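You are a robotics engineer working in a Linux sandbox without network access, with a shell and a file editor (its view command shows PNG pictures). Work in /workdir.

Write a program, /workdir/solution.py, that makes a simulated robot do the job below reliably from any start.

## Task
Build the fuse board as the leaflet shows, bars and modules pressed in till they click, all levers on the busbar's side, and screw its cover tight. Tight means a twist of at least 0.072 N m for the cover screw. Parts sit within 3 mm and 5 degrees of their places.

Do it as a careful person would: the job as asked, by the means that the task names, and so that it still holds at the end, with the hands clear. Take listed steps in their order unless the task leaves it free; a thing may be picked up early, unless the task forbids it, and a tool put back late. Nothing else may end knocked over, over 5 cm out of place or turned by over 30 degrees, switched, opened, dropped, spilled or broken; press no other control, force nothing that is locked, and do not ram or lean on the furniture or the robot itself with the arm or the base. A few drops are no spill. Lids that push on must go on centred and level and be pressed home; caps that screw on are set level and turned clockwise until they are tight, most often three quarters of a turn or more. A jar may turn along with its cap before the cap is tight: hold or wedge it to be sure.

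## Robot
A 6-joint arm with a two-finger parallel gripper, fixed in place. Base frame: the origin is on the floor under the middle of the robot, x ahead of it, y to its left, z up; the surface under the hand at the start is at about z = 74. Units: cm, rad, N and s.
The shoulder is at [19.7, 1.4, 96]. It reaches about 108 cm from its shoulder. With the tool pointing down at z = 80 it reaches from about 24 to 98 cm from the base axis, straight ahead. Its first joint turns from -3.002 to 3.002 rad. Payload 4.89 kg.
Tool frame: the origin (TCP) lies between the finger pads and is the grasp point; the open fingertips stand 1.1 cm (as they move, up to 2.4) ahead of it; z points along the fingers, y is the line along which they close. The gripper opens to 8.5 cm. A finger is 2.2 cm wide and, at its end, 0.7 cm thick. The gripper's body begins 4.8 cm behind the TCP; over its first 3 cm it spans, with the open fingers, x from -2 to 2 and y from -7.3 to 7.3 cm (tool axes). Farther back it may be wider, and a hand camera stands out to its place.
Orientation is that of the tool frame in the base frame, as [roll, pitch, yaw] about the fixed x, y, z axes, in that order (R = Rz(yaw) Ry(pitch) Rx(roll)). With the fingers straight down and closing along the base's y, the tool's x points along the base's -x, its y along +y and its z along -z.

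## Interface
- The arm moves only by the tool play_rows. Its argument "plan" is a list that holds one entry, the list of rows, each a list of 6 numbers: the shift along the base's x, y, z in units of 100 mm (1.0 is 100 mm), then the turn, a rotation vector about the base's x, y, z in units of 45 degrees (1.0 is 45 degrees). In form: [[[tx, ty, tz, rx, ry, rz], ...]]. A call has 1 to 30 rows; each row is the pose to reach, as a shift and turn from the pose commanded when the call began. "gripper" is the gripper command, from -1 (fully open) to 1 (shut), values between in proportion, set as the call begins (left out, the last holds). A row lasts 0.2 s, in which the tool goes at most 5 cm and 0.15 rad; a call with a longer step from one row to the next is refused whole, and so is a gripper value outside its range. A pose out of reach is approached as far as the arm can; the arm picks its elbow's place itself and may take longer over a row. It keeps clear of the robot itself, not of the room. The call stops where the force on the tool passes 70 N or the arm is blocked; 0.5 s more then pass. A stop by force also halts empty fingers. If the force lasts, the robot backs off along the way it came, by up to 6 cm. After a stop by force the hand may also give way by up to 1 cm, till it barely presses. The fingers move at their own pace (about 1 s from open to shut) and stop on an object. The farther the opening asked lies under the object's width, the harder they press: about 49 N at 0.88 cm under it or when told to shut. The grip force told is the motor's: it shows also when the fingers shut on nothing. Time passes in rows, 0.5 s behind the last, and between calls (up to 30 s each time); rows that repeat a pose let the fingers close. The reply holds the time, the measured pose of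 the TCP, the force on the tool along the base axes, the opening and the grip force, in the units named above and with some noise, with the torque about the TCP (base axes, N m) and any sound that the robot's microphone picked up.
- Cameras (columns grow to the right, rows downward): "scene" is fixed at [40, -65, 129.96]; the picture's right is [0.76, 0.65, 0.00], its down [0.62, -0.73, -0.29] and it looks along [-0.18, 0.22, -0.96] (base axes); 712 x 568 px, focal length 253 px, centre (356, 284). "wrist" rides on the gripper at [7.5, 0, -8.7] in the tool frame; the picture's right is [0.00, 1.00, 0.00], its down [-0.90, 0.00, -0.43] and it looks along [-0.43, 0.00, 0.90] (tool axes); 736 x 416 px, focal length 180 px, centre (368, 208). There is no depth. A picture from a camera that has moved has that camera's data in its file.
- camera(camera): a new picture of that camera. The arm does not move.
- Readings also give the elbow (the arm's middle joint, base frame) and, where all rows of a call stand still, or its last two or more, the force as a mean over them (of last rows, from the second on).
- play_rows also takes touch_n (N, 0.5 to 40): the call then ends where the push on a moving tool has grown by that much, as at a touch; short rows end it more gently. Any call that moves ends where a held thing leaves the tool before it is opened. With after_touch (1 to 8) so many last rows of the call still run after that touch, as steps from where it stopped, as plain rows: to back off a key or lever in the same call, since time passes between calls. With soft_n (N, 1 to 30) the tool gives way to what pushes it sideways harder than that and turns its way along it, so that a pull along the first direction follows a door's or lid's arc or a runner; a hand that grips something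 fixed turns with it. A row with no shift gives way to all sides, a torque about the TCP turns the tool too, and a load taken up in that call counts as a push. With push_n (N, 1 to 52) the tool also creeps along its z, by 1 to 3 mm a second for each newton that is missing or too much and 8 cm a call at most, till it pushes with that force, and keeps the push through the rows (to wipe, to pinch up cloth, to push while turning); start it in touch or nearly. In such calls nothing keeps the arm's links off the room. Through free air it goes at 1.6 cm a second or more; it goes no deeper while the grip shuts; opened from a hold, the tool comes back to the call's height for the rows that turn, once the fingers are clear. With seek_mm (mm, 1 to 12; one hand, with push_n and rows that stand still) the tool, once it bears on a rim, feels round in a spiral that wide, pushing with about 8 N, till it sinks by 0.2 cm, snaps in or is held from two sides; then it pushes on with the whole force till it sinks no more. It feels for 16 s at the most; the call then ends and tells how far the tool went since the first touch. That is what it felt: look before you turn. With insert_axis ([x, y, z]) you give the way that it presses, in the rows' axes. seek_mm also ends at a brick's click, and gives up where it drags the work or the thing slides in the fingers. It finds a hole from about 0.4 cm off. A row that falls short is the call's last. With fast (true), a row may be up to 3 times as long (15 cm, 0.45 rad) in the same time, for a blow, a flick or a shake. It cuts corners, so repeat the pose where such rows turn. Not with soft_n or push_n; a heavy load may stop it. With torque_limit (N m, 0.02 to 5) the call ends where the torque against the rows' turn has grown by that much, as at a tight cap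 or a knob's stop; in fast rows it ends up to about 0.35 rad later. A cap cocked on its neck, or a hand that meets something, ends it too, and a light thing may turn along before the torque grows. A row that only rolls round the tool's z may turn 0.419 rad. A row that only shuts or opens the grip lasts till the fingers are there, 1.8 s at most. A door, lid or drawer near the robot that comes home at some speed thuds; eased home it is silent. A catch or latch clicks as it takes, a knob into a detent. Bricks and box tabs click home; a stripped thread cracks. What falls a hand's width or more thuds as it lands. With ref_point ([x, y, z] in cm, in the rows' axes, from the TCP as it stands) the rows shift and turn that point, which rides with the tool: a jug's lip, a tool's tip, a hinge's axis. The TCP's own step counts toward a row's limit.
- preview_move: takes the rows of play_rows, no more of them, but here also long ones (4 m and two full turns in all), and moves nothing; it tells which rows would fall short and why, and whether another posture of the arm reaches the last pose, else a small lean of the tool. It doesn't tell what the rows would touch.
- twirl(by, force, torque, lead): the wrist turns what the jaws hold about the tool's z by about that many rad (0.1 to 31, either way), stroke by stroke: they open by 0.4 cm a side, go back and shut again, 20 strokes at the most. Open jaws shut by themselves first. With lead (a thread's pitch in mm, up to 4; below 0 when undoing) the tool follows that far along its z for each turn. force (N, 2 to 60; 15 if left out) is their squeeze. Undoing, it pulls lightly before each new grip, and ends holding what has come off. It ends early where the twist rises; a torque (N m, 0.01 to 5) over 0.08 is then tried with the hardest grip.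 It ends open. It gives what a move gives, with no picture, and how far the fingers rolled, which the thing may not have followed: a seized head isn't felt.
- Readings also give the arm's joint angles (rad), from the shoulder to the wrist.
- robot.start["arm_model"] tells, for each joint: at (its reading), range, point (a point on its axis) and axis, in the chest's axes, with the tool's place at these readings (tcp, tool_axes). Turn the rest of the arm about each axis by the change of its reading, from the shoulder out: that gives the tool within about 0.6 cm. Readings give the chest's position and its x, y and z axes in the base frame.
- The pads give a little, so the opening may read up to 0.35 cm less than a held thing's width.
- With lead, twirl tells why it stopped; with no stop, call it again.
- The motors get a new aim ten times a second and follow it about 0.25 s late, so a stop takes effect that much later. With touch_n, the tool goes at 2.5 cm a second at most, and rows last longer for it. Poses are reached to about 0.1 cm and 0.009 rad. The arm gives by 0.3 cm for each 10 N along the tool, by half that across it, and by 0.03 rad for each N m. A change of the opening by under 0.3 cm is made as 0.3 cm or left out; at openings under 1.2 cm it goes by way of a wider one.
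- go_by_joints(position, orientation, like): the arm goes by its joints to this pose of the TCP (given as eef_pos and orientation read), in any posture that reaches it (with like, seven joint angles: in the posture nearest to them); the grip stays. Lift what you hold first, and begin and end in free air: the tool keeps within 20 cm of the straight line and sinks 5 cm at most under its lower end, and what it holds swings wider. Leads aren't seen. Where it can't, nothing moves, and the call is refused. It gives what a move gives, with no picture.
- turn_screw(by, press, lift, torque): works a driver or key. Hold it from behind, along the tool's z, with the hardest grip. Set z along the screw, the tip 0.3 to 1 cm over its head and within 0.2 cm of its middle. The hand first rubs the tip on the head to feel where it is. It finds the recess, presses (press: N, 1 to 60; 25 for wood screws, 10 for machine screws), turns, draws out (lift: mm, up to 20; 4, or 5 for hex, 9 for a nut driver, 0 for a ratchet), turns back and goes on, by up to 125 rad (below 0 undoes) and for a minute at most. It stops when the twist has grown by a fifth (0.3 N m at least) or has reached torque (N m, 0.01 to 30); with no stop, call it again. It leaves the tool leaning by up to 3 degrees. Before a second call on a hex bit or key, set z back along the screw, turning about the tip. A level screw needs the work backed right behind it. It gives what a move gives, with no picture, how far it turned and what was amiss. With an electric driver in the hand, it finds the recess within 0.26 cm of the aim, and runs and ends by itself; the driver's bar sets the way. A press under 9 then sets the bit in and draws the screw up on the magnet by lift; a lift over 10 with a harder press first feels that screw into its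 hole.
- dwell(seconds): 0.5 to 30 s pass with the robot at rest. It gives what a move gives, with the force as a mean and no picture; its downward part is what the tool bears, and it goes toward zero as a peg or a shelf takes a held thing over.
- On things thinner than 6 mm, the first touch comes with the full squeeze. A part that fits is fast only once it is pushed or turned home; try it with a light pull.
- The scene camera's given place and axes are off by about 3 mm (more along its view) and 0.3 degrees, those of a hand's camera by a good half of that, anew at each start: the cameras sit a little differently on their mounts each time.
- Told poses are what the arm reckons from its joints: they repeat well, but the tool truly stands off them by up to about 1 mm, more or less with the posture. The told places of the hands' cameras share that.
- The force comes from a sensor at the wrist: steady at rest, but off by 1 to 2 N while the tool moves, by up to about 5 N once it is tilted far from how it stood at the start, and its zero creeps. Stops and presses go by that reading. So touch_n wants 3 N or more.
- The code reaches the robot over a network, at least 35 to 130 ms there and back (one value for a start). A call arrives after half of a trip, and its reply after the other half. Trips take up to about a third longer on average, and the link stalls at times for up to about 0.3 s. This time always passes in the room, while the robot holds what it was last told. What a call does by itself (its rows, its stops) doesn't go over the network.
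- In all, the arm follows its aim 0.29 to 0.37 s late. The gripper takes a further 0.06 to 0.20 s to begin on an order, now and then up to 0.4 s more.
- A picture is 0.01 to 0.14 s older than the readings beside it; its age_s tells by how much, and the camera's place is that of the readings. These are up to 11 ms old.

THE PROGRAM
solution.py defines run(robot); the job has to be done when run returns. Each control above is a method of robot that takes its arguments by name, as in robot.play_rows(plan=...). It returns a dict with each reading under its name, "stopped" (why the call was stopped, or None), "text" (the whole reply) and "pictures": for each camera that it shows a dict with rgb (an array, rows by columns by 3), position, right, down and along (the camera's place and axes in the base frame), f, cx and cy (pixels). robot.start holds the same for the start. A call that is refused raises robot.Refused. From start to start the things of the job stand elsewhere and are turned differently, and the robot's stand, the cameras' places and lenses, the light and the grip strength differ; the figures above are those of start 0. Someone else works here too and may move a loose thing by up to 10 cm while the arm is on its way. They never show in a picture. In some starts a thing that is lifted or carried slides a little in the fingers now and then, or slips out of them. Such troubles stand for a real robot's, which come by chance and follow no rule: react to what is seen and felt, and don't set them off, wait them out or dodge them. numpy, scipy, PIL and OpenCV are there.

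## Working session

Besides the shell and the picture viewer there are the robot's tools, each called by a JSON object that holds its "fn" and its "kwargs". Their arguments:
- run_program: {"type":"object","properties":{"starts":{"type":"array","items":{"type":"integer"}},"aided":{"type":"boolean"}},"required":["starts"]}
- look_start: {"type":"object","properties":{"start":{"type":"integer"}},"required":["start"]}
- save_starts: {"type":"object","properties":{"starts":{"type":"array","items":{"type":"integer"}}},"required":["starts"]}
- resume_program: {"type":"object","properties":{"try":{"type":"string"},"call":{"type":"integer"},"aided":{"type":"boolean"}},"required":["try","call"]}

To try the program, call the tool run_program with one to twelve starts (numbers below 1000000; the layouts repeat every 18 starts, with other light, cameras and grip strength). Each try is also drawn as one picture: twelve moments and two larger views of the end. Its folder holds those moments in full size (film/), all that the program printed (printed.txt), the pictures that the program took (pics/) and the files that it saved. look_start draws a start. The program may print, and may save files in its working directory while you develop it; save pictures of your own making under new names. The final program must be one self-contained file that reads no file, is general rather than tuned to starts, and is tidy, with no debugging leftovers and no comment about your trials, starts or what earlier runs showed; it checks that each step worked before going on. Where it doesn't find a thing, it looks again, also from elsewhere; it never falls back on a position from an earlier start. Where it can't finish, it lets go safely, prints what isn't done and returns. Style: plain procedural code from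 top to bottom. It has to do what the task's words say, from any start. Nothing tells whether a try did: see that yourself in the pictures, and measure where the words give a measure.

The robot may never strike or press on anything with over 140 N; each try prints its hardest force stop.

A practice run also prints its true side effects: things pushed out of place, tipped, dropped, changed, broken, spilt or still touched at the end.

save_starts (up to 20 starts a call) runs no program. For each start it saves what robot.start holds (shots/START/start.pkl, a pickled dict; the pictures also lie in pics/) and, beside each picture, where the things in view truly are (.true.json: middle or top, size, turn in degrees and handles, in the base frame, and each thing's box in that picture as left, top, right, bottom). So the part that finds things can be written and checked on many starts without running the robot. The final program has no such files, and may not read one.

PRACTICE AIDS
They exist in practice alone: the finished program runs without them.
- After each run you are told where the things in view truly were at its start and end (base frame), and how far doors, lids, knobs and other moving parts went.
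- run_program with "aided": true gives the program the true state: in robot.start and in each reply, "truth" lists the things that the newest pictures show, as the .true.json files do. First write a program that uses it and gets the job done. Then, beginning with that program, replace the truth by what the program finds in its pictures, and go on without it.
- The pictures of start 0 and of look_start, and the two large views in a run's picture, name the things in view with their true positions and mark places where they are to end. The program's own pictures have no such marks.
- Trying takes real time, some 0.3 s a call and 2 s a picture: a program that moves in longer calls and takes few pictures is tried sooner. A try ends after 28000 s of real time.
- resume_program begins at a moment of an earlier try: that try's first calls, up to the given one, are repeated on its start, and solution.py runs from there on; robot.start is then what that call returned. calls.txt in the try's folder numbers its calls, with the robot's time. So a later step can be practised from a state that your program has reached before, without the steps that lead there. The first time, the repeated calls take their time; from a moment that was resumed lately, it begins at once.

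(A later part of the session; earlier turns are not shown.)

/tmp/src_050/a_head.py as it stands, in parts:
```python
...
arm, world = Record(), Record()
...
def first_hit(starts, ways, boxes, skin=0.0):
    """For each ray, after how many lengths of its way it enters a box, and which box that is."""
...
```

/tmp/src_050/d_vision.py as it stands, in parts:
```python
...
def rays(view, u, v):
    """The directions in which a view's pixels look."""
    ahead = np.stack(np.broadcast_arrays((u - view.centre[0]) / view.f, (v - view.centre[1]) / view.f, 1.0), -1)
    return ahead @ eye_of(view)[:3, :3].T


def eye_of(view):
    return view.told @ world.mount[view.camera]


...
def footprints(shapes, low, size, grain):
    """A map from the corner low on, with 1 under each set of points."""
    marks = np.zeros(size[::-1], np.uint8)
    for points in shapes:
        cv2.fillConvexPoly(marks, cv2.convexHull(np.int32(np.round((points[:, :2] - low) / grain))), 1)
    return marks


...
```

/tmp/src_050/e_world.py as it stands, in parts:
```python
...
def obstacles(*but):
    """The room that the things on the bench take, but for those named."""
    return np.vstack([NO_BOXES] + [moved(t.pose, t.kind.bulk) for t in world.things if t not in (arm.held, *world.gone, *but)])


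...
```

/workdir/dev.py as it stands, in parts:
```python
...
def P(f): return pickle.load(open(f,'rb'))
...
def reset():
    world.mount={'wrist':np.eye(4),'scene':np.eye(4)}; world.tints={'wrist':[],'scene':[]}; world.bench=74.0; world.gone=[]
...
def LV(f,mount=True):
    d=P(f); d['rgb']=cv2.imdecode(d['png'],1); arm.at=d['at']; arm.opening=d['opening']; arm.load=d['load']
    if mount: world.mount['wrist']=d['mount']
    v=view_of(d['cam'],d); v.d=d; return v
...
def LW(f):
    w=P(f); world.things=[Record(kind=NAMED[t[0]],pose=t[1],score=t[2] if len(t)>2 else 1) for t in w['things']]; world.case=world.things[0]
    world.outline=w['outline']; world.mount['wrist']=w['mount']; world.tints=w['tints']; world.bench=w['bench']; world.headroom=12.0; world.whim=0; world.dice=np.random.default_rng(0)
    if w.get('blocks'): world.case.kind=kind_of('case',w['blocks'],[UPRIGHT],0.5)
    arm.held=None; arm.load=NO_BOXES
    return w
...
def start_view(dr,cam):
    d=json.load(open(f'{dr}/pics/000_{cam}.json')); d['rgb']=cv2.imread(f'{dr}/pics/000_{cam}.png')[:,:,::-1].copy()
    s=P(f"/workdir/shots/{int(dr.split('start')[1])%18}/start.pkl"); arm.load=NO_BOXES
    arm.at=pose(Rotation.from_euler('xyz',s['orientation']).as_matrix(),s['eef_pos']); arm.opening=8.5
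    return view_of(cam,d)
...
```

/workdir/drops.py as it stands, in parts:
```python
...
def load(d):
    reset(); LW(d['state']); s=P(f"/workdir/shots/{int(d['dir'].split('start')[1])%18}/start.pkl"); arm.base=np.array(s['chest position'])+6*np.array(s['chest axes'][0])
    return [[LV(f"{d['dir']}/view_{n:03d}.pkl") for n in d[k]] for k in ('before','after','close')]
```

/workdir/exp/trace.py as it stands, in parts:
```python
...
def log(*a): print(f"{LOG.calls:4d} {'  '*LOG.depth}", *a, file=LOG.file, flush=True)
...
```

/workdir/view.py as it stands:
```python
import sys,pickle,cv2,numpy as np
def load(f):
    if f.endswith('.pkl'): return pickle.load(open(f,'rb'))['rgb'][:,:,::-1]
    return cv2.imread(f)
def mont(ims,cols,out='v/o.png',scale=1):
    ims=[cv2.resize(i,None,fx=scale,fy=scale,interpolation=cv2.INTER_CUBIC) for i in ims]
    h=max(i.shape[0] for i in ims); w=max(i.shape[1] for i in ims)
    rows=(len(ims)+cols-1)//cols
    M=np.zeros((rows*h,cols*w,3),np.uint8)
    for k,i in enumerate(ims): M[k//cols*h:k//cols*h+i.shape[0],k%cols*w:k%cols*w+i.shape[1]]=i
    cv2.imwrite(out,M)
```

```bash
cd /workdir; for r in 154 159; do echo == $r; ls runs/052_start$r | grep -v view_ | tr '\n' ' '; ls runs/052_start$r | grep -c view_; tail -3 runs/052_start$r/printed.txt | cut -c1-300; sed 's/  */ /g' runs/052_start$r/log.txt | cut -c1-150 | head -24; tail -2 runs/052_start$r/calls.txt | cut -c1-200; done
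```

```text
== 154
calls.txt film film.png log.txt pics printed.txt solution.py 96
Trouble: the case and the leaflet were not found.
Trouble: the case and the leaflet were not found.
Not done: finding the parts, fitting the busbar, fitting the neutral bar, fitting the earth bar, fitting the cable entry, fitting the main switch, fitting the earth leakage switch, fitting the orange lever breaker, fitting the blue lever breaker, fitting the green lever breaker, fitting the blanking
 7 find case [(0.37, [60.7, -51.4])]
 7 find cover [(0.24, [88.7, -29.0])]
 7 find leaflet [(0.44, [74.2, -66.4])]
 19 find case [(0.36, [60.7, -51.4])]
 34 find cover [(0.08, [72.0, 84.8])]
 34 find leaflet [(0.11, [49.5, 53.5])]
 34 find screwdriver []
 34 find main switch []
 34 find earth leakage switch [(0.11, [65.8, 72.2])]
 34 find earth bar [(0.16, [100.9, 52.6])]
 34 find neutral bar []
 34 find green lever breaker [(0.06, [99.1, 45.0]), (0.05, [90.5, 35.3])]
 34 find blue lever breaker []
 34 find orange lever breaker [(0.15, [84.0, 77.2]), (0.12, [71.2, 60.5])]
 34 find busbar [(0.07, [80.6, 46.9])]
 34 find blanking module [(0.31, [79.2, 72.2])]
 34 find cable entry [(0.06, [95.9, 75.4]), (0.05, [67.2, 66.9])]
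 34 find screw stand []
 34 find screw [(0.11, [77.3, 58.6]), (0.1, [80.0, 63.8])]
 34 survey TROUBLE the leaflet was not found
 35 recover done
 41 find case []
 41 find cover []
 41 find leaflet []
204 515.5 s camera
205 522.0 s play_rows
== 159
calls.txt film film.png log.txt pics printed.txt solution.py 78
Trouble: the case and the leaflet were not found.
Trouble: the case and the leaflet were not found.
Trouble: the case and the leaflet were not found.
 11 find case [(0.35, [58.8, -32.5])]
 11 find cover [(0.49, [84.1, -17.9])]
 11 find leaflet [(0.05, [5.3, -65.1])]
 15 find case [(0.35, [58.8, -32.5])]
 15 find cover [(0.49, [84.1, -17.9])]
 15 find leaflet [(0.05, [9.3, -58.0])]
 27 find case [(0.36, [58.9, -32.6])]
 27 find cover [(0.36, [84.1, -17.8])]
 27 find leaflet [(0.06, [10.3, -60.2])]
 27 survey TROUBLE the case and the leaflet were not found
 28 recover done
 38 find case [(0.34, [58.8, -32.6])]
 38 find cover [(0.45, [84.3, -17.9])]
 38 find leaflet []
 42 find case [(0.34, [58.8, -32.6])]
 42 find cover [(0.45, [84.3, -17.9])]
 42 find leaflet []
 54 find case [(0.35, [58.8, -32.6])]
 54 find cover [(0.44, [84.3, -17.9])]
 54 find leaflet [(0.05, [10.4, -59.8])]
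 54 survey TROUBLE the case and the leaflet were not found
 55 recover done
 65 find case [(0.37, [58.9, -32.6])]
 65 find cover [(0.44, [84.3, -17.9])]
160 348.8 s play_rows
161 348.9 s camera
```

```bash
cd /workdir && cat src/d_vision.py
```

```text
# ---------------------------------------------------------------- seeing

HUES = [(24, 28, 39, 43), (8, 13, 25, 29), (-30, -15, 8, 13), (39, 44, 75, 90), (75, 95, 150, 170), (190, 205, 240, 260)]
WOOD_TINT = np.float32([1.21, 1.0, 0.74])
ON_BENCH = np.eye(6)[[0, 1, 5]]


def ramp(values, zero, one):
    return np.clip((values - zero) / (one - zero), 0, 1)


def rays(view, u, v):
    """The directions in which a view's pixels look."""
    ahead = np.stack(np.broadcast_arrays((u - view.centre[0]) / view.f, (v - view.centre[1]) / view.f, 1.0), -1)
    return ahead @ eye_of(view)[:3, :3].T


def eye_of(view):
    return view.told @ world.mount[view.camera]


def project(view, points):
    seen = apply(inverse(eye_of(view)), points)
    return view.f * seen[..., :2] / np.maximum(seen[..., 2:], 0.01) + view.centre


def sample(image, pixels, how=cv2.INTER_LINEAR):
    pixels = np.float32(pixels).reshape(len(pixels), -1, 2)
    return cv2.remap(image, pixels, None, how)


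def balance(view):
    """Gains that take the camera's colour cast out, judged by the wood of the bench."""
    hue, strength, light = cv2.split(cv2.cvtColor(view.rgb, cv2.COLOR_RGB2HSV))
    wood = (abs(hue - 32) < 14) & (abs(strength - 0.46) < 0.14) & (light > 50) & (light < 245) & (view.weight > 0.2 * view.weight.max())
    tints = world.tints[view.camera]
    if wood.mean() > 0.02 and len(tints) < 12:
        tints.append(np.median(view.rgb[wood] / view.rgb[wood][:, 1:2], 0))
    return WOOD_TINT / np.median(tints, 0) if tints else np.ones(3, np.float32)


def shades_of(view):
    """How much each pixel looks like each of the colours. In a glare, orange takes on the hue of wood."""
    rgb = view.rgb * (1 + (balance(view) - 1) * ramp(view.rgb[..., 1:2], 255, 235))
    hue, strength, _ = cv2.split(cv2.cvtColor(rgb, cv2.COLOR_RGB2HSV))
    hue[hue > 300] -= 360
    coloured = ramp(strength + 0.07 * (abs(hue - 30) > 20), 0.2, 0.33)
    shades = [coloured * ramp(hue, a, b) * ramp(hue, d, c) for a, b, c, d in HUES]
    glare = ramp(view.rgb[..., 0], 244, 252)
    shades[ORANGE] = np.maximum(shades[ORANGE], glare * shades[WOOD] * ramp(cv2.blur(glare * shades[WOOD], (41, 41)), 0.4, 0.2))
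    wood, warmth = shades[WOOD] * ramp(strength, 0.56, 0.48), rgb[..., 0] - rgb[..., 2]

    def against_wood(image, width):
        usual = (image * wood * view.weight).sum() / ((wood * view.weight).sum() + 1e-6) + 0.01
        return image * (cv2.blur(wood, (width, width)) + 0.01) / (cv2.blur(image * wood, (width, width)) + 0.01 * usual)

    light = against_wood(rgb.mean(2), 61)
    pale = (1 - coloured) * ramp(light, 0.55, 0.9)
    dark = np.maximum((1 - coloured) * ramp(light, 1.05, 0.75), ramp(light, 0.55, 0.35) * ramp(strength, 0.55, 0.38))
    steel = ramp(against_wood(warmth, 21), 0.85, 0.5) * ramp(against_wood(strength, 21), 0.97, 0.8)
    dull = steel * ramp(cv2.erode(against_wood(rgb.mean(2), 21), None), 1.08, 0.95)
    brass = ramp(hue, 28, 34) * ramp(hue, 65, 55) * ramp(strength, 0.4, 0.52)
    hole = ramp(light / (cv2.erode(light, cv2.circle(np.zeros((9, 9), np.uint8), (4, 4), 4, 1)) + 0.01), 0.95, 0.7)
    off_hue = np.maximum(32 - hue, hue - 32 - 20 * glare * ramp(strength, 0.56, 0.48))
    not_wood = 1 - ramp(strength, 0.17, 0.27) * ramp(off_hue, 14, 9) * ramp(np.maximum(light, strength), 0.28, 0.38)
    shades += [pale, dark, steel, dull, brass, hole, np.maximum(1 - coloured, dark), not_wood, shades[WOOD] * ramp(warmth, 0, 150)]
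    return [np.uint8(255 * shade) for shade in shades]


def view_of(camera, picture):
    """A picture with its camera's pose, its colours, and a weight for each pixel by how sharply it sees from above."""
    told = pose(np.column_stack([picture["right"], picture["down"], picture["along"]]), picture["position"])
    robot = np.vstack([moved(arm.at, hand(arm.opening)), arm_outline(arm.at) if camera == "scene" else NO_BOXES])
    view = Record(camera=camera, tool=arm.aim, told=told, f=picture["f"], centre=np.array([picture["cx"], picture["cy"]]) - 0.5,
                           rgb=cv2.GaussianBlur(np.float32(picture["rgb"]), (0, 0), 0.6),
                           robot=robot[np.linalg.norm(robot[:, :3] - told[:3, 3], axis=1) > 2.5])
    rows, columns = view.rgb.shape[:2]
    ways = rays(view, np.arange(1.5, columns, 4), np.arange(1.5, rows, 4)[:, None])
    free = np.isinf(first_hit(told[:3, 3], ways.reshape(-1, 3), np.vstack([view.robot, moved(arm.at, arm.load)]))[0]).reshape(ways.shape[:2])
    steep = np.maximum(-ways[..., 2], 0) / np.linalg.norm(ways, axis=2)
    weight = free * steep ** 6 * (view.f / max(told[2, 3] - world.bench, 20)) ** 2 / 30
    view.weight = cv2.resize(np.float32(weight), (columns, rows))
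    view.shades = shades_of(view)
    return view


def plan_view(views, colour, corner, size, grain):
    """A map of one colour in the level plane through the corner, blended from the views."""
    total, weights = np.zeros(size[::-1], np.float32), 1e-4
    for view in views:
        lens = np.array([[view.f, 0, view.centre[0]], [0, view.f, view.centre[1]], [0, 0, 1]])
        warp = lens @ (inverse(eye_of(view)) @ pose(grain * AXES, corner))[:3, [0, 1, 3]]
        shade, weight = (cv2.warpPerspective(image, warp, size, flags=cv2.WARP_INVERSE_MAP | cv2.INTER_LINEAR)
                         for image in (view.shades[colour], view.weight))
        total += shade * weight
        weights += weight
    return total / weights / 255


def footprints(shapes, low, size, grain):
    """A map from the corner low on, with 1 under each set of points."""
    marks = np.zeros(size[::-1], np.uint8)
    for points in shapes:
        cv2.fillConvexPoly(marks, cv2.convexHull(np.int32(np.round((points[:, :2] - low) / grain))), 1)
    return marks


def pattern(kind, rest):
    """The thing seen from above: points with their colours, in groups; the last group rings it and should differ."""
    boxes, step = moved(rest, kind.boxes), kind.grain / 2
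    ring = max(3, round(0.42 / step) * (kind is SCREW))
    line_up = np.arange(-kind.radius - (ring + 3) * step, kind.radius + (ring + 3) * step, step)
    starts = np.stack(np.broadcast_arrays(line_up, line_up[:, None], 50.0), -1) + apply(rest, kind.middle)
    drop, index = first_hit(starts.reshape(-1, 3), np.tile(-UP, (starts.size // 3, 1)), boxes)
    empty = (np.isinf(drop) | (kind.colours[index] == WOOD)).reshape(starts.shape[:2])
    away, nearest = distance_transform_edt(empty, return_indices=True)
    colours = kind.colours[index].reshape(empty.shape)[tuple(nearest)]
    starts[..., 2] -= drop.reshape(empty.shape)[tuple(nearest)]
    groups = []
    for colour in np.unique(kind.colours):
        depth = distance_transform_edt(~empty & (colours == colour))
        if depth.max() > 1:
            groups.append(depth >= min(np.percentile(depth[depth > 0], 75), 2))
    colours[empty & np.isin(colours, (BRASS, STEEL, DULL, DARK))] = NOT_WOOD if kind is SCREW else PLAIN
    groups = [np.c_[starts[group], colours[group]] for group in groups + [(away >= ring) & (away <= ring + 1)]]
    return [group[np.unique(np.int32(np.arange(40) * 0.618 % 1 * len(group)))] for group in groups]


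def agreement(kind, means):
    """One score from the mean shade of each group of a pattern. A screw is told from an edge by the bare wood all round it."""
    return np.prod([mean + 0.03 for mean in means[:-1]], 0) ** (1 / (len(means) - 1)) * (1 - means[-1]) ** (4 if kind is SCREW else 1)


def search(kind, rest, views, low, high, count, others):
    """The poses between two corners of the bench where the thing's pattern suits the views best."""
    grain, groups, maps = kind.grain, pattern(kind, rest), {}
    edge = int(kind.radius / grain) + 6
    columns, rows = np.int32((high - low) / grain)
    for group in groups:
        group[:, 2] = np.round(group[:, 2] / grain) * grain
        for height, colour in set(map(tuple, group[:, 2:])) - set(maps):
            maps[height, colour] = plan_view(views, int(colour), np.r_[low - edge * grain, world.bench + height],
                                             (columns + 2 * edge, rows + 2 * edge), grain)
    free = cv2.dilate(footprints([world.outline], low, (columns, rows), grain), None, iterations=int((kind is not SCREW) / grain))
    free &= ~footprints(corners_of(others[others[:, 2] < world.bench + 8]), low, (columns, rows), grain)
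    found = []
    for half_turn in (0, 180):
        best, best_yaw = np.zeros((2, rows, columns), np.float32)
        for yaw in range(half_turn, half_turn + 180, 5):
            means = []
            for group in groups:
                cells = np.int32(np.round(apply(spin(2, yaw), group[:, :3]) / grain)) + edge
                total = np.zeros_like(best)
                for (i, j, _), key in zip(cells, group[:, 2:]):
                    total += maps[tuple(key)][j:j + rows, i:i + columns]
                means.append(total / len(group))
            score = agreement(kind, means) * free
            best_yaw[score > best] = yaw
            best = np.maximum(best, score)
        for j, i in np.argwhere((best >= cv2.dilate(best, np.ones((9, 9)))) & (best > 0.15)):
            found.append((best[j, i], shift(*(low + grain * np.array([i, j])), world.bench) @ spin(2, best_yaw[j, i]) @ rest))
    return [T for _, T in sorted(found, key=lambda f: -f[0])[:count]]


def in_sight(view, points, boxes):
    """Which points lie in the picture, hidden neither by the robot nor by the boxes."""
    eye, pixels = eye_of(view)[:3, 3], project(view, points)
    seen = ((pixels > 6) & (pixels < 2 * view.centre - 6)).all(1)
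    if seen.any():
        ways, middle = eye - points[seen], points[seen].mean(0)
        share = np.clip((boxes[:, :3] - middle) @ (eye - middle) / np.sum((eye - middle) ** 2), 0, 1)
        aside = np.linalg.norm(boxes[:, :3] - middle - share[:, None] * (eye - middle), axis=1)
        near = aside < np.linalg.norm(boxes[:, 3:6], axis=1) + np.linalg.norm(points[seen] - middle, axis=1).max()
        seen[seen] = first_hit(points[seen], ways, np.vstack([view.robot, boxes[near]]), -0.025)[0] > 1
    return seen


def edge_profiles(kind, T, views, others, reach):
    """For each edge point in sight, the contrast across the edge in quarter pixels,
    and how fast the point moves that way with a twist of the thing and with one of the camera."""
    points, ways, middle = apply(T, kind.points), kind.ways @ T[:3, :3].T, apply(T, kind.middle)
    steps, boxes = np.arange(-reach - 0.5, reach + 0.6, 0.25), np.vstack([moved(T, kind.boxes), others])
    contrasts, rates = [np.zeros((0, len(steps) - 4))], [np.zeros((0, 12))]
    for view in views:
        along, eye = project(view, points + 0.01 * ways) - project(view, points), eye_of(view)
        seen = in_sight(view, points, boxes) & (np.linalg.norm(along, axis=1) > 0.016)
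        if not seen.any():
            continue
        at, along = points[seen], along[seen] / np.linalg.norm(along[seen], axis=1)[:, None]
        pixels, across = project(view, at), along[:, ::-1] * (-1, 1)
        strip = sum(sample(view.rgb, (pixels + k * along)[:, None] + across[:, None] * steps[:, None], cv2.INTER_CUBIC) for k in (-1, 0, 1))
        contrasts.append(np.linalg.norm(strip[:, 4:] - strip[:, :-4], axis=2) / (strip.mean((1, 2)) + 60)[:, None])
        rate = np.stack([((project(view, at + 0.001 * way) - pixels) * across).sum(1) / 0.001 for way in AXES], 1)
        rates.append(np.c_[rate, np.cross(at - middle, rate), -rate @ eye[:3, :3], np.cross(rate, at - eye[:3, 3]) @ eye[:3, :3]])
    return np.vstack(contrasts), np.vstack(rates)


def nearest_edges(contrast, reach):
    """How many pixels off the likeliest edge lies in each profile, and how clear it is."""
    steps = np.linspace(-reach, reach, contrast.shape[1])[1:-1]
    peaks = (contrast[:, 1:-1] >= contrast[:, :-2]) & (contrast[:, 1:-1] > contrast[:, 2:])
    peak = (peaks * np.sqrt(contrast[:, 1:-1]) * np.exp(-0.5 * (steps / (0.6 * reach)) ** 2)).argmax(1)
    before, top, after = (contrast[np.arange(len(peak)), peak + k] for k in range(3))
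    return steps[peak] + 0.125 * (before - after) / np.minimum(before - 2 * top + after, -1e-4), peaks.any(1) * ramp(top, 0.03, 0.2)


def robust_solution(A, miss, weight, scale, doubt):
    """Least squares that gives way to outliers; doubt is how far each unknown may be expected to be off."""
    x = np.zeros(A.shape[1])
    for width in (3, 2, 1, 1, 1):
        trust = weight ** 2 / (1 + ((miss - A @ x) / (width * scale)) ** 2) / (4 * scale) ** 2
        x = np.linalg.solve(A.T @ (A * trust[:, None]) + np.diag(1 / doubt ** 2), A.T @ (trust * miss))
    return x


def twisted(T, twist, about=np.zeros(3)):
    return pose(rotation_matrix(twist[3:]), about + twist[:3]) @ pose(place=-about) @ T


def align(kind, T, views, others, slack, freedom=ON_BENCH):
    """Tries all small moves of a pose, up to slack in each of three ways, and takes the one that meets the most edges."""
    sizes = np.where(freedom[:, 3:].any(1), slack / kind.radius * 1.5, slack)
    twists = (np.indices((11, 11, 11)).reshape(3, -1).T / 5 - 1) * sizes @ freedom
    contrast, rates = edge_profiles(kind, T, views, others, 20)
    if not len(contrast):
        return T
    keep = slice(None, None, 1 + len(contrast) // 1000)
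    blur = 4 * np.clip(0.12 * slack * np.median(np.linalg.norm(rates[:, :3], axis=1)), 0.3, 2)
    ridges = gaussian_filter1d(np.sqrt(np.minimum(contrast[keep], 0.5)), blur, axis=1)
    cells = np.clip(np.int32(4 * (rates[keep, :6] @ twists.T + 20) + 0.5), 0, ridges.shape[1] - 1)
    return twisted(T, twists[np.take_along_axis(ridges, cells, 1).sum(0).argmax()], apply(T, kind.middle))


def fit(kind, T, views, others=NO_BOXES, freedom=ON_BENCH, reaches=(2.5, 1.5, 1.5), mount=False):
    """Moves a pose, by the twists allowed, till the thing's edges lie on those in the views. Also gives the share that do."""
    doubt = np.r_[np.where(freedom[:, 3:].any(1), 0.1, 0.5), [0.2] * 3, [0.004] * 3]
    for reach in reaches:
        contrast, rates = edge_profiles(kind, T, views, others, reach)
        miss, weight = nearest_edges(contrast, reach)
        A = np.c_[rates[:, :6] @ freedom.T, rates[:, 6:] * mount]
        x = robust_solution(A, miss, weight, 0.15 * reach, doubt)
        T = twisted(T, x[:-6] @ freedom, apply(T, kind.middle))
        world.mount["wrist"] = world.mount["wrist"] @ twisted(np.eye(4), x[-6:])
    return T, (np.sqrt(weight) * (abs(miss - A @ x) < 0.6)).sum() / (len(miss) + 5)


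def repeats(kind, T):
    """Whether the thing, seen from above, has a row of like edges along its length."""
    return abs(T[2, 0]) < 0.5 if kind is BUSBAR else kind in (EARTH_BAR, NEUTRAL_BAR) and T[2, 2] > 0.5


def best_along(kind, T, view, others):
    """Of the fits along a bar's length, gives the one whose blocks, as flat colours, explain the view best."""
    reach = 4.5 if kind is BUSBAR else 3.0
    margin = (reach + 0.3, 0.1, 0.1)
    window = project(view, corners_of(solids([kind.points.min(0) - margin, kind.points.max(0) + margin], T))[0])
    rows, columns = np.nonzero(footprints([window], 0, view.weight.shape[::-1], 1) & (view.weight > 0))
    rows, columns = rows[::1 + len(rows) // 2500], columns[::1 + len(rows) // 2500]
    red, green, blue = np.log(view.rgb[rows, columns].T + 15)

    def explained(S):
        far, index = first_hit(eye_of(view)[:3, 3], rays(view, columns, rows), moved(S, kind.boxes))
        labels = np.where(np.isinf(far), 0, index + 1)
        return sum((np.bincount(labels, tone) ** 2 / np.maximum(np.bincount(labels), 1)).sum() for tone in (red - green, blue - green, green / 3))

    return max((fit(kind, T @ shift(x), [view], others)[0] for x in np.arange(-reach, reach + 0.1, 0.3)), key=explained)


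def right_way_up(T, views, others):
    """A cable entry's pose, or the same upside down, whichever has its two pale spots where the views show them: nearer to its top."""
    angles = np.arange(0, 2 * np.pi, 0.3)
    rim, ways = (np.stack([np.cos(a), 0 * a, np.sin(a)], 1) for a in (angles, angles + np.pi / 2))
    spots = Record(points=np.vstack([0.75 * rim + (x, y, 1.9) for x in (-1, 1) for y in (-0.69, 0.69)]), ways=np.tile(ways, (4, 1)),
                   boxes=ENTRY.boxes, middle=ENTRY.middle)
    return max((T, T @ shift(z=3.4) @ spin(1, 180)), key=lambda S: edge_profiles(spots, S, views, others, 1)[0].max(1).sum())


def register(kind, starts, views, others, slack):
    """The best fit within about slack of any of these poses, and the share of its edges that the views bear out."""
    return max((fit(kind, S, views, others) for T in starts for S in (T, align(kind, T, views, others, slack))), key=lambda f: f[1])


def screw_in(view, place, others):
    """The pose of a screw that lies near a place, from its outline against the wood; None if no outline there is a screw's.
    Unlike a smear of paint, a screw has a dull shank."""
    low, grain, fits = place[:2] - 3.6, 0.04, []
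    steel, dull = (plan_view([view], colour, np.r_[low, world.bench + 0.33], (180, 180), grain) for colour in (STEEL, DULL))
    for yaw in range(0, 360, 4):
        x, y = np.moveaxis((np.indices((61, 61)).T - 30) * grain @ spin(2, yaw)[:2, :2], -1, 0)
        off = np.minimum(0.36 * (np.hypot((x - 0.5) / 0.34, y / 0.42) - 1), np.maximum(abs(x + 0.2) - 0.56, abs(y) - 0.23))
        inside = ramp(off, 0.04, -0.04)
        inside, shank, ring = (part / part.sum() for part in (inside, inside * (x < 0.1), (1 - inside) * ramp(off, 0.24, 0.16)))
        scores = cv2.filter2D(steel, -1, inside - ring / 2) + cv2.filter2D(dull, -1, (shank - ring) / 2)
        _, score, _, cell = cv2.minMaxLoc(scores[30:-30, 30:-30])
        fits.append((score, low + grain * np.add(cell, 30), yaw))
    for score, middle, yaw in sorted(fits, key=lambda f: -f[0]):
        clear = np.isinf(first_hit(np.r_[middle, world.bench], UP[None], others[others[:, 2] < world.bench + 8], 0.5)[0][0])
        if score > 0.88 and clear and cv2.pointPolygonTest(world.outline, tuple(middle), False) > 0:
            return shift(*middle, world.bench) @ spin(2, yaw) @ shift(-world.screw_shift) @ SCREW.rests[0]
    return None


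def likeness(kind, T, views, others=NO_BOXES):
    """How well the colours in the views bear out that the thing is at T."""
    groups = pattern(kind, pose(T[:3, :3]))
    members = np.concatenate([[k] * len(group) for k, group in enumerate(groups)]).astype(int)
    points, colours = np.vstack(groups)[:, :3] + T[:3, 3], np.int32(np.vstack(groups)[:, 3])
    shade, weights = np.zeros((2, len(points)))
    for view in views:
        pixels = project(view, points)
        weight = sample(view.weight, pixels)[:, 0] * in_sight(view, points + 0.05 * UP, np.vstack([moved(T, kind.boxes), others]))
        for colour in set(colours):
            shade += (colours == colour) * weight * sample(view.shades[colour], pixels)[:, 0] / 255
        weights += weight
    shade, weights = (np.bincount(members, values, len(groups)) for values in (shade, weights))
    return agreement(kind, shade / (weights + 1e-6))
```

```bash
cd /workdir && cat > t107.py <<'EOF'
from dev import *
ims=[]
for n,vs in ((154,(3,10)),(159,(3,5))):
    s=P(f'runs/052_start{n}/view_001.pkl')
    for f in sorted(glob.glob(f'runs/052_start{n}/pics/000_scene.png')): ims.append(cv2.imread(f))
    for k in vs: ims.append(cv2.imdecode(P(f'runs/052_start{n}/view_{k:03d}.pkl')['png'],1)[:,:,::-1])
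ims=[cv2.resize(i,(520,int(520*i.shape[0]/i.shape[1]))) for i in ims]; print(len(ims))
h=max(i.shape[0] for i in ims); ims=[np.pad(i,((0,h-i.shape[0]),(0,0),(0,0))) for i in ims]; k=len(ims)//2
cv2.imwrite('v/o.png',np.vstack([np.hstack(ims[:k]),np.hstack(ims[k:])]))
EOF
python3 t107.py; ls runs/052_start154/pics | head -3; sed -n '/^def LS/,/^NAMED/p;' dev.py | head -3; sed -n 40,60p dev.py | cut -c1-200
```

```text
6
000_scene.json
000_scene.png
000_wrist.json
def LS(dr):
    s=P(dr+'/start.pkl'); arm.base=np.array(s['chest position'])+6*np.array(s['chest axes'][0]); arm.load=NO_BOXES
    return s,[V(s,c) for c in s['pictures']]
    arm.held=None; arm.load=NO_BOXES
    return w
def crop(v,pts,s=4,pad=12):
    uv=project(v,pts); lo=np.maximum(np.int32(uv.min(0)-pad),0); hi=np.int32(uv.max(0)+pad)
    return cv2.resize(bgr(v)[lo[1]:hi[1],lo[0]:hi[0]],None,fx=s,fy=s,interpolation=cv2.INTER_CUBIC)
def cropsh(v,c,pts,s=4,pad=12):
    uv=project(v,pts); lo=np.maximum(np.int32(uv.min(0)-pad),0); hi=np.int32(uv.max(0)+pad)
    return cv2.resize(np.dstack([v.shades[c]]*3)[lo[1]:hi[1],lo[0]:hi[0]],None,fx=s,fy=s,interpolation=cv2.INTER_NEAREST)
def truth(v,name,near=None):
    m=[q for q in v.d['truth'] if name in q['name']]
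    return m[0] if near is None else min(m,key=lambda q:np.linalg.norm(q['centre']-near))
FULL=kind_of('case',CASE.blocks+[(c,b+s.site[:3,3]) for s in STEPS if s.kind is not SCREW for c,b in s.kind.blocks],[UPRIGHT],.5)
def layouts():
    for dr in sorted(glob.glob('/workdir/runs/02[45]_*')):
        reset(); w=LW(dr+'/world.pkl'); s=P(dr+'/start.pkl'); arm.base=np.array(s['chest position'])+6*np.array(s['chest axes'][0])
        yield dr
def sub(f,a,b):
    s=open(f).read(); assert s.count(a)==1,(f,a,s.count(a)); open(f,'w').write(s.replace(a,b))
import re as _re, json
def start_view(dr,cam):
    d=json.load(open(f'{dr}/pics/000_{cam}.json')); d['rgb']=cv2.imread(f'{dr}/pics/000_{cam}.png')[:,:,::-1].copy()
```

{"fn": "save_starts", "kwargs": {"starts": [154,159]}}

```text
shots/154: start.pkl, pics/000_scene.true.json, pics/000_wrist.true.json
shots/159: start.pkl, pics/000_scene.true.json, pics/000_wrist.true.json
```

View /workdir/v/o.png

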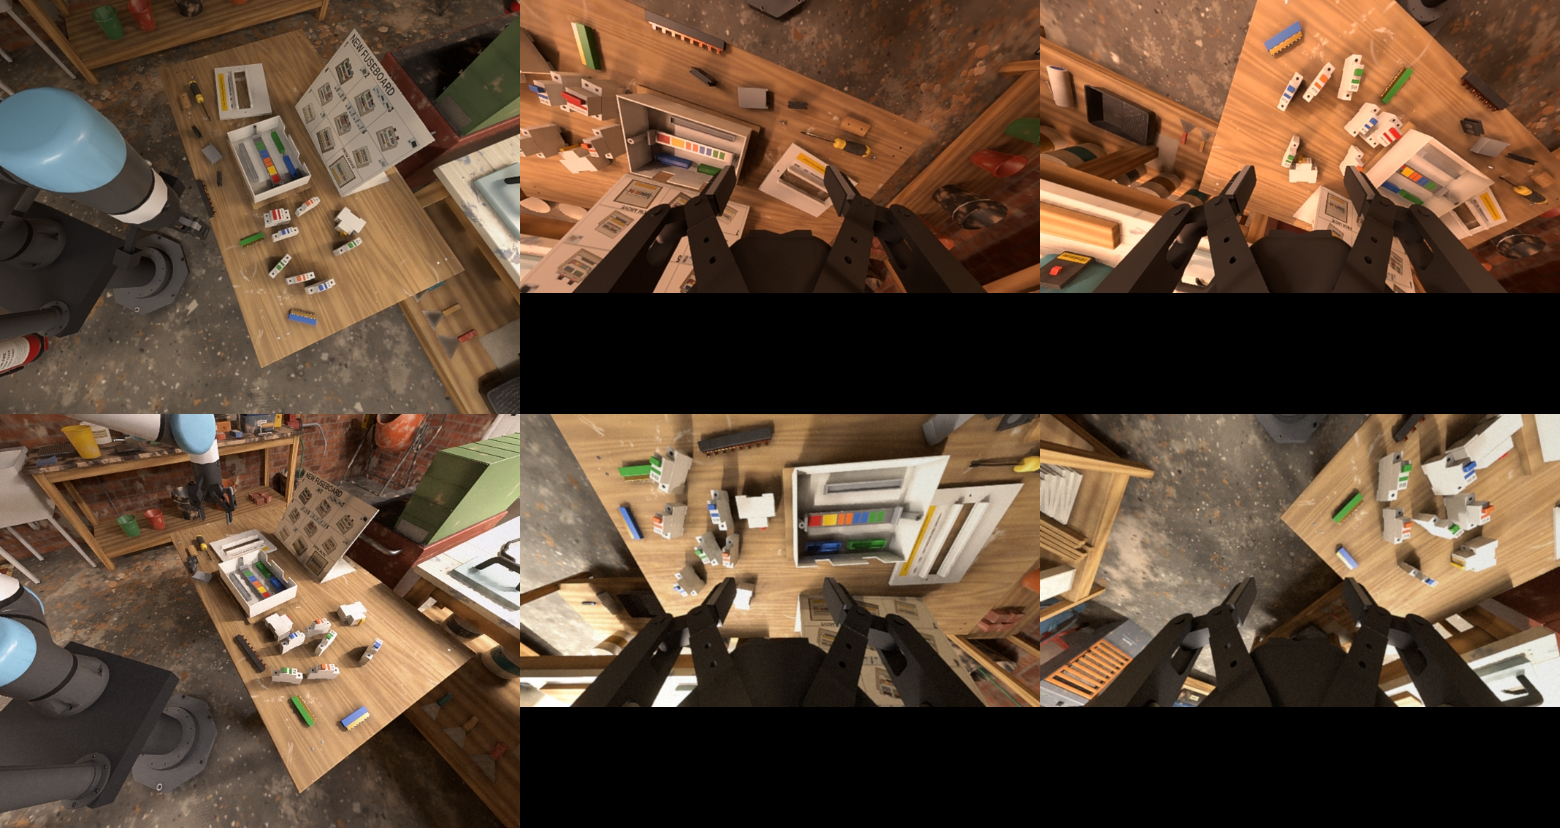

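```bash
cd /workdir && sed -n '60,75p' dev.py | cut -c1-220; cat > t108.py <<'EOF'
from dev import *
import json
for dr in sorted(glob.glob('runs/04[1-9]_*')+glob.glob('runs/05*')):
    fs=sorted(glob.glob(dr+'/view_0*.pkl'))
    if len(fs)<14: continue
    d=P(fs[13]); t=d['tints']
    if 'png' not in d: continue
    out=[]
    for cam in ('wrist','scene'):
        m=np.median(t[cam],0) if t[cam] else np.zeros(3); out.append(f"{cam} {len(t[cam])} {m[0]:.2f} {m[2]:.2f}")
    print(dr[5:],*out)
EOF
python3 t108.py | sort -k4 -n | awk 'NR<=4||NR%12==0{print} {l[NR]=$0} END{print "..."; for(i=NR-7;i<=NR;i++) print l[i]}'
```

```text
    d=json.load(open(f'{dr}/pics/000_{cam}.json')); d['rgb']=cv2.imread(f'{dr}/pics/000_{cam}.png')[:,:,::-1].copy()
    s=P(f"/workdir/shots/{int(dr.split('start')[1])%18}/start.pkl"); arm.load=NO_BOXES
    arm.at=pose(Rotation.from_euler('xyz',s['orientation']).as_matrix(),s['eef_pos']); arm.opening=8.5
    return view_of(cam,d)
def true_parts(dr):
    n=int(dr.split('start')[1])%18; txt=open('/workdir/starts.txt').read().split('=== start ')[n+1]
    return [(m[0],np.array(eval(m[1])),float(m[2]),float(m[3])) for m in _re.findall(r'\n   ([a-z ]+) (\[.*?\]) \[.*?\] (\S+) (\S+)',txt)]
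def surveys(pat=('runs/02[45]_*','runs/033_*','runs/04[1-9]_*','runs/0[5-9][0-9]_*')):
    """loads each run's survey views into world.views; yields dir and the saved world"""
    for dr in sorted(sum((glob.glob('/workdir/'+p) for p in pat),[])):
        st=sorted(glob.glob(dr+'/state_00*'))
        if not st or not glob.glob(dr+'/view_010*'): continue
        reset(); w=LW(st[0]); s=P(f"/workdir/shots/{int(dr.split('start')[1])%18}/start.pkl")
        arm.base=np.array(s['chest position'])+6*np.array(s['chest axes'][0])
        world.views=[start_view(dr,c) for c in ('scene','wrist')]
        for f in sorted(glob.glob(dr+'/view_*'))[:26]:
042_start98 wrist 12 1.15 0.71 scene 1 1.32 0.67
045_start112 wrist 12 1.18 0.71 scene 1 1.30 0.66
045_start109 wrist 12 1.21 0.68 scene 1 1.21 0.67
046_start121 wrist 12 1.23 0.71 scene 1 1.27 0.69
042_start96 wrist 12 1.26 0.68 scene 1 1.32 0.67
049_start140 wrist 12 1.27 0.67 scene 1 1.30 0.64
050_start145 wrist 12 1.29 0.71 scene 1 1.29 0.69
041_start80 wrist 12 1.31 0.66 scene 1 1.33 0.65
046_start120 wrist 12 1.32 0.66 scene 1 1.29 0.67
046_start131 wrist 12 1.33 0.66 scene 1 1.28 0.68
042_start97 wrist 12 1.36 0.65 scene 1 1.32 0.66
...
045_start117 wrist 12 1.36 0.64 scene 1 1.31 0.64
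048_start147 wrist 12 1.36 0.67 scene 1 1.34 0.68
042_start90 wrist 12 1.37 0.67 scene 1 1.36 0.68
048_start135 wrist 12 1.38 0.64 scene 1 1.32 0.66
049_start135 wrist 12 1.38 0.64 scene 1 1.32 0.66
052_start154 wrist 12 1.41 0.75 scene 1 1.33 0.66
052_start153 wrist 12 1.43 0.65 scene 1 1.31 0.66
045_start118 wrist 12 1.44 0.66 scene 1 1.31 0.67
```

```bash
cd /workdir && cat > t109.py <<'EOF'
from dev import *
import dev
outl={}
for dr in sorted(glob.glob('runs/04[5-9]_*')+glob.glob('runs/05*')):
    st=sorted(glob.glob(dr+'/state_00*'))
    if st: outl[int(dr.split('start')[1])%18]=st[0]
data=[]
for dr in sorted(glob.glob('runs/04[1-8]_*')+glob.glob('runs/05[02]*')):
    n=int(dr.split('start')[1])%18; fs=sorted(glob.glob(dr+'/view_0*.pkl'))
    if len(fs)<14 or 'png' not in P(fs[0]) or not glob.glob(dr+'/pics/000_scene.png') or P(fs[0])['held'] is not None or dr[5:8] in ('044',): continue
    reset(); LW(outl[n]); arm.base=P(outl[n])['base']; reset()
    vs=[start_view(dr,'scene'),start_view(dr,'wrist')]+[LV(f,False) for f in fs[:11]]
    rec=[]
    for v in vs:
        rows,cols=v.rgb.shape[:2]; u,w=np.arange(2,cols,4),np.arange(2,rows,4)
        ways=rays(v,u,w[:,None]); eye=eye_of(v)[:3,3]; far=(74-eye[2])/np.minimum(ways[...,2],-1e-3); p=eye+ways*far[...,None]
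        m=footprints([world.outline],np.array([-200,-200]),(400,400),1.0); m=cv2.erode(m,None,iterations=3)
        c=np.clip(np.int32(p[...,:2]+200),0,399); on=m[c[...,1],c[...,0]]>0
        on&=np.isinf(first_hit(eye,ways.reshape(-1,3),obstacles(),1.0)[0]).reshape(on.shape)
        rec.append(dict(cam=v.camera,rgb=np.float16(v.rgb[2::4,2::4]),weight=v.weight[2::4,2::4].copy(),on=on))
    data.append((dr[5:],rec))
pickle.dump(data,open('/tmp/tints.pkl','wb')); print(len(data))
for name,rec in data:
    if name[-3:] in ('154','159','153','118','t98'):
        print(name,*['%.2f/%.2f'%tuple(np.median((r['rgb']/r['rgb'][...,1:2])[r['on']&(r['weight']>0.2*r['weight'].max())],0)[[0,2]]) for r in rec])
EOF
python3 t109.py 2>&1 | tail
```

```text
numpy/_core/fromnumeric.py:3860: RuntimeWarning: Mean of empty slice.
  return _methods._mean(a, axis=axis, dtype=dtype,
numpy/_core/_methods.py:136: RuntimeWarning: invalid value encountered in divide
  ret = um.true_divide(
80
042_start98 1.33/0.66 1.12/0.75 1.14/0.71 1.13/0.73 1.15/0.71 1.14/0.72 1.14/0.71 1.14/0.71 1.14/0.72 1.15/0.71 1.13/0.72 1.17/0.69 1.14/0.71
045_start118 1.31/0.66 1.46/0.64 1.46/0.64 1.47/0.64 1.47/0.63 1.46/0.63 1.48/0.64 1.47/0.64 1.48/0.62 1.47/0.64 1.45/0.64 1.46/0.63 1.48/0.62
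052_start153 1.31/0.65 1.44/0.64 1.44/0.64 1.44/0.65 1.45/0.64 1.44/0.64 1.45/0.65 1.46/0.65 1.46/0.64 1.44/0.64 1.45/0.64 1.45/0.64 1.44/0.63
052_start154 1.34/0.65 nan/nan 1.62/0.58 1.62/0.59 1.65/0.58 1.69/0.56 1.64/0.59 1.70/0.56 1.64/0.57 1.64/0.59 1.59/0.59 1.60/0.58 1.62/0.57
052_start159 1.31/0.71 1.37/0.64 1.38/0.64 1.36/0.65 1.32/0.66 1.29/0.68 1.28/0.69 1.30/0.67 1.35/0.65 1.34/0.65 1.35/0.66 1.30/0.67 1.30/0.67
```

```bash
cd /workdir && cat > t110.py <<'EOF'
import pickle,numpy as np,cv2,warnings; warnings.simplefilter('ignore')
data=pickle.load(open('/tmp/tints.pkl','rb'))
def old(rgb,w):
    hue,s,l=cv2.split(cv2.cvtColor(rgb,cv2.COLOR_RGB2HSV)); wood=(abs(hue-32)<14)&(abs(s-.46)<.14)&(l>50)&(l<245)&(w>.2*w.max())
    return np.median(rgb[wood]/rgb[wood][:,1:2],0) if wood.mean()>.02 else None
def new(rgb,w,pw=2,lo=0.3,sig=1.5):
    px=rgb[(w>.2*w.max())&(rgb.min(2)>20)&(rgb.max(2)<250)]
    r,_,b=np.log(px/px[:,1:2]).T
    h,x,y=np.histogram2d(r,b,40,[(-0.05,0.75),(-0.9,-0.1)],weights=px[:,1]**pw*(r-b>lo))
    i,j=np.unravel_index(cv2.GaussianBlur(h,(0,0),sig).argmax(),h.shape)
    return np.exp([x[i]+.01,0,y[j]+.01])
def ev(f,gain):
    E={'scene':[],'first':[],'four':[],'all':[]}
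    for name,rec in data:
        def tr(rs): 
            p=np.vstack([(np.float32(r['rgb'])/np.float32(r['rgb'])[...,1:2])[r['on']&(r['weight']>.2*r['weight'].max())] for r in rs]); return np.nanmedian(p,0)
        tw,ts=tr(rec[1:]),tr(rec[:1])
        gw=np.array([1.3,1,.67])*gain/tw; gs=np.array([1.3,1,.67])*gain/ts
        est=[f(np.float32(np.minimum(r['rgb']*(gs if r['cam']=='scene' else gw),255)),r['weight']) for r in rec]
        def er(l):
            l=[e for e in l if e is not None]; return abs(np.log((np.median(l,0) if l else np.array([1.21,1,.74]))/(np.array([1.3,1,.67])*gain))).max()
        E['scene'].append(er(est[:1])); E['first'].append(er(est[1:2])); E['four'].append(er(est[1:5])); E['all'].append(er(est[1:]))
    return ' | '.join(f"{k} {np.median(v):.3f} {np.max(v):.2f} n{(np.array(v)>.07).sum()}" for k,v in E.items())
for gain in ((1,1,1),(1.27,1,.86),(1.35,1,.75),(.83,1,1.2),(1.25,1,1.2),(.85,1,.8)):
    print(gain); print('  old',ev(old,np.array(gain))); print('  new',ev(new,np.array(gain))); print('  nw2',ev(lambda a,b:new(a,b,1,0.25,2),np.array(gain)))
EOF
python3 t110.py
```

```text
(1, 1, 1)
  old scene 0.007 0.14 n4 | first 0.030 0.15 n14 | four 0.015 0.14 n3 | all 0.006 0.02 n0
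  new scene 0.010 0.49 n5 | first 0.022 0.49 n16 | four 0.010 0.19 n4 | all 0.010 0.02 n0
  nw2 scene 0.010 0.49 n13 | first 0.190 0.49 n44 | four 0.010 0.23 n19 | all 0.010 0.10 n1
(1.27, 1, 0.86)
  old scene 0.243 0.31 n80 | first 0.219 0.31 n80 | four 0.222 0.26 n80 | all 0.238 0.29 n80
  new scene 0.001 0.54 n26 | first 0.181 0.54 n45 | four 0.011 0.24 n31 | all 0.011 0.29 n37
  nw2 scene 0.001 0.54 n35 | first 0.201 0.54 n56 | four 0.021 0.24 n36 | all 0.020 0.28 n36
(1.35, 1, 0.75)
  old scene 0.255 0.39 n80 | first 0.253 0.39 n80 | four 0.257 0.39 n80 | all 0.278 0.30 n80
  new scene 0.002 0.60 n30 | first 0.198 0.60 n52 | four 0.018 0.24 n36 | all 0.092 0.29 n43
  nw2 scene 0.188 0.60 n43 | first 0.198 0.60 n57 | four 0.092 0.24 n42 | all 0.020 0.28 n37
(0.83, 1, 1.2)
  old scene 0.115 0.22 n80 | first 0.115 0.11 n80 | four 0.115 0.11 n80 | all 0.115 0.11 n79
  new scene 0.012 0.67 n2 | first 0.024 0.67 n3 | four 0.022 0.03 n0 | all 0.012 0.03 n0
  nw2 scene 0.010 0.67 n2 | first 0.012 0.67 n2 | four 0.008 0.02 n0 | all 0.012 0.01 n0
(1.25, 1, 1.2)
  old scene 0.295 0.29 n80 | first 0.295 0.29 n80 | four 0.295 0.29 n80 | all 0.295 0.29 n80
  new scene 0.008 0.67 n3 | first 0.013 0.67 n6 | four 0.008 0.11 n1 | all 0.008 0.03 n0
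  nw2 scene 0.008 0.67 n4 | first 0.014 0.67 n7 | four 0.008 0.11 n1 | all 0.008 0.03 n0
(0.85, 1, 0.8)
  old scene 0.323 0.32 n73 | first 0.323 0.32 n77 | four 0.323 0.32 n68 | all 0.323 0.32 n45
  new scene 0.006 0.27 n9 | first 0.020 0.27 n30 | four 0.008 0.18 n12 | all 0.006 0.02 n0
  nw2 scene 0.014 0.27 n24 | first 0.194 0.27 n51 | four 0.015 0.22 n32 | all 0.006 0.12 n3
```

```bash
cd /workdir && python3 - <<'EOF'
s=open('t110.py').read()
s=s[:s.index('for gain in')]+'''
def nw3(rgb,w,pc=85,win=0.12,it=3):
    px=rgb[(w>.2*w.max())&(rgb.min(2)>20)&(rgb.max(2)<245)]
    t=np.log(px/px[:,1:2]); warm=t[:,0]-t[:,2]; m=np.percentile(warm,pc)
    for _ in range(it): m=np.median(warm[near:=abs(warm-m)<win])
    return np.exp(np.median(t[near],0))
for gain in ((1,1,1),(1.35,1,.75),(.83,1,1.2),(1.25,1,1.2)):
    print(gain)
    for a in ((85,.12,3),(90,.12,3),(90,.15,4),(94,.15,4)): print('  ',a,ev(lambda x,y:nw3(x,y,*a),np.array(gain)))
'''
open('t111.py','w').write(s)
EOF
python3 t111.py
```

```text
(1, 1, 1)Traceback (most recent call last):
  File "/workdir/t111.py", line 32, in <module>
    for a in ((85,.12,3),(90,.12,3),(90,.15,4),(94,.15,4)): print('  ',a,ev(lambda x,y:nw3(x,y,*a),np.array(gain)))
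                                                                         ~~^^^^^^^^^^^^^^^^^^^^^^^^^^^^^^^^^^^^^^^
  File "/workdir/t111.py", line 19, in ev
    est=[f(np.float32(np.minimum(r['rgb']*(gs if r['cam']=='scene' else gw),255)),r['weight']) for r in rec]
         ~^^^^^^^^^^^^^^^^^^^^^^^^^^^^^^^^^^^^^^^^^^^^^^^^^^^^^^^^^^^^^^^^^^^^^^^^^^^^^^^^^^^^
  File "/workdir/t111.py", line 32, in <lambda>
    for a in ((85,.12,3),(90,.12,3),(90,.15,4),(94,.15,4)): print('  ',a,ev(lambda x,y:nw3(x,y,*a),np.array(gain)))
                                                                                       ~~~^^^^^^^^
  File "/workdir/t111.py", line 27, in nw3
    t=np.log(px/px[:,1:2]); warm=t[:,0]-t[:,2]; m=np.percentile(warm,pc)
                                                  ~~~~~~~~~~~~~^^^^^^^^^
    return _quantile_unchecked(
        a, q, axis, out, overwrite_input, method, keepdims, weights)
    return _ureduce(a,
                    func=_quantile_ureduce_func,
    ...<5 lines>...
                    overwrite_input=overwrite_input,
                    method=method)
    r = func(a, **kwargs)
    result = _quantile(arr,
                       quantiles=q,
    ...<2 lines>...
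                       out=out,
                       weights=wgt)
    slices_having_nans = np.isnan(arr[-1, ...])
                                  ~~~^^^^^^^^^
IndexError: index -1 is out of bounds for axis 0 with size 0
```

```bash
cd /workdir && sed -i 's/    t=np.log(px\/px\[:,1:2\]); warm/    if len(px)<.02*w.size: return None\n&/' t111.py && python3 t111.py
```

```text
(1, 1, 1)
   (85, 0.12, 3) scene 0.004 0.16 n4 | first 0.015 0.25 n9 | four 0.006 0.03 n0 | all 0.004 0.02 n0
   (90, 0.12, 3) scene 0.004 0.13 n3 | first 0.015 0.24 n6 | four 0.006 0.03 n0 | all 0.004 0.02 n0
   (90, 0.15, 4) scene 0.004 0.18 n4 | first 0.016 0.25 n7 | four 0.007 0.03 n0 | all 0.003 0.02 n0
   (94, 0.15, 4) scene 0.004 0.16 n4 | first 0.016 0.12 n4 | four 0.007 0.03 n0 | all 0.003 0.02 n0
(1.35, 1, 0.75)
   (85, 0.12, 3) scene 0.005 0.39 n5 | first 0.022 0.39 n30 | four 0.009 0.19 n6 | all 0.007 0.10 n1
   (90, 0.12, 3) scene 0.005 0.39 n3 | first 0.017 0.39 n18 | four 0.009 0.17 n1 | all 0.007 0.05 n0
   (90, 0.15, 4) scene 0.006 0.39 n4 | first 0.017 0.39 n21 | four 0.009 0.18 n3 | all 0.007 0.03 n0
   (94, 0.15, 4) scene 0.006 0.39 n4 | first 0.017 0.39 n15 | four 0.009 0.14 n3 | all 0.007 0.04 n0
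(0.83, 1, 1.2)
   (85, 0.12, 3) scene 0.004 0.15 n4 | first 0.015 0.25 n9 | four 0.006 0.03 n0 | all 0.004 0.01 n0
   (90, 0.12, 3) scene 0.004 0.12 n3 | first 0.015 0.24 n4 | four 0.006 0.03 n0 | all 0.004 0.01 n0
   (90, 0.15, 4) scene 0.004 0.18 n4 | first 0.016 0.25 n7 | four 0.007 0.03 n0 | all 0.003 0.01 n0
   (94, 0.15, 4) scene 0.004 0.29 n5 | first 0.016 0.11 n4 | four 0.007 0.03 n0 | all 0.003 0.01 n0
(1.25, 1, 1.2)
   (85, 0.12, 3) scene 0.005 0.29 n4 | first 0.017 0.29 n17 | four 0.007 0.18 n1 | all 0.005 0.03 n0
   (90, 0.12, 3) scene 0.005 0.29 n3 | first 0.016 0.29 n10 | four 0.007 0.11 n1 | all 0.005 0.04 n0
   (90, 0.15, 4) scene 0.005 0.29 n4 | first 0.017 0.29 n12 | four 0.008 0.18 n2 | all 0.005 0.03 n0
   (94, 0.15, 4) scene 0.005 0.29 n5 | first 0.017 0.29 n9 | four 0.008 0.11 n1 | all 0.005 0.03 n0
```

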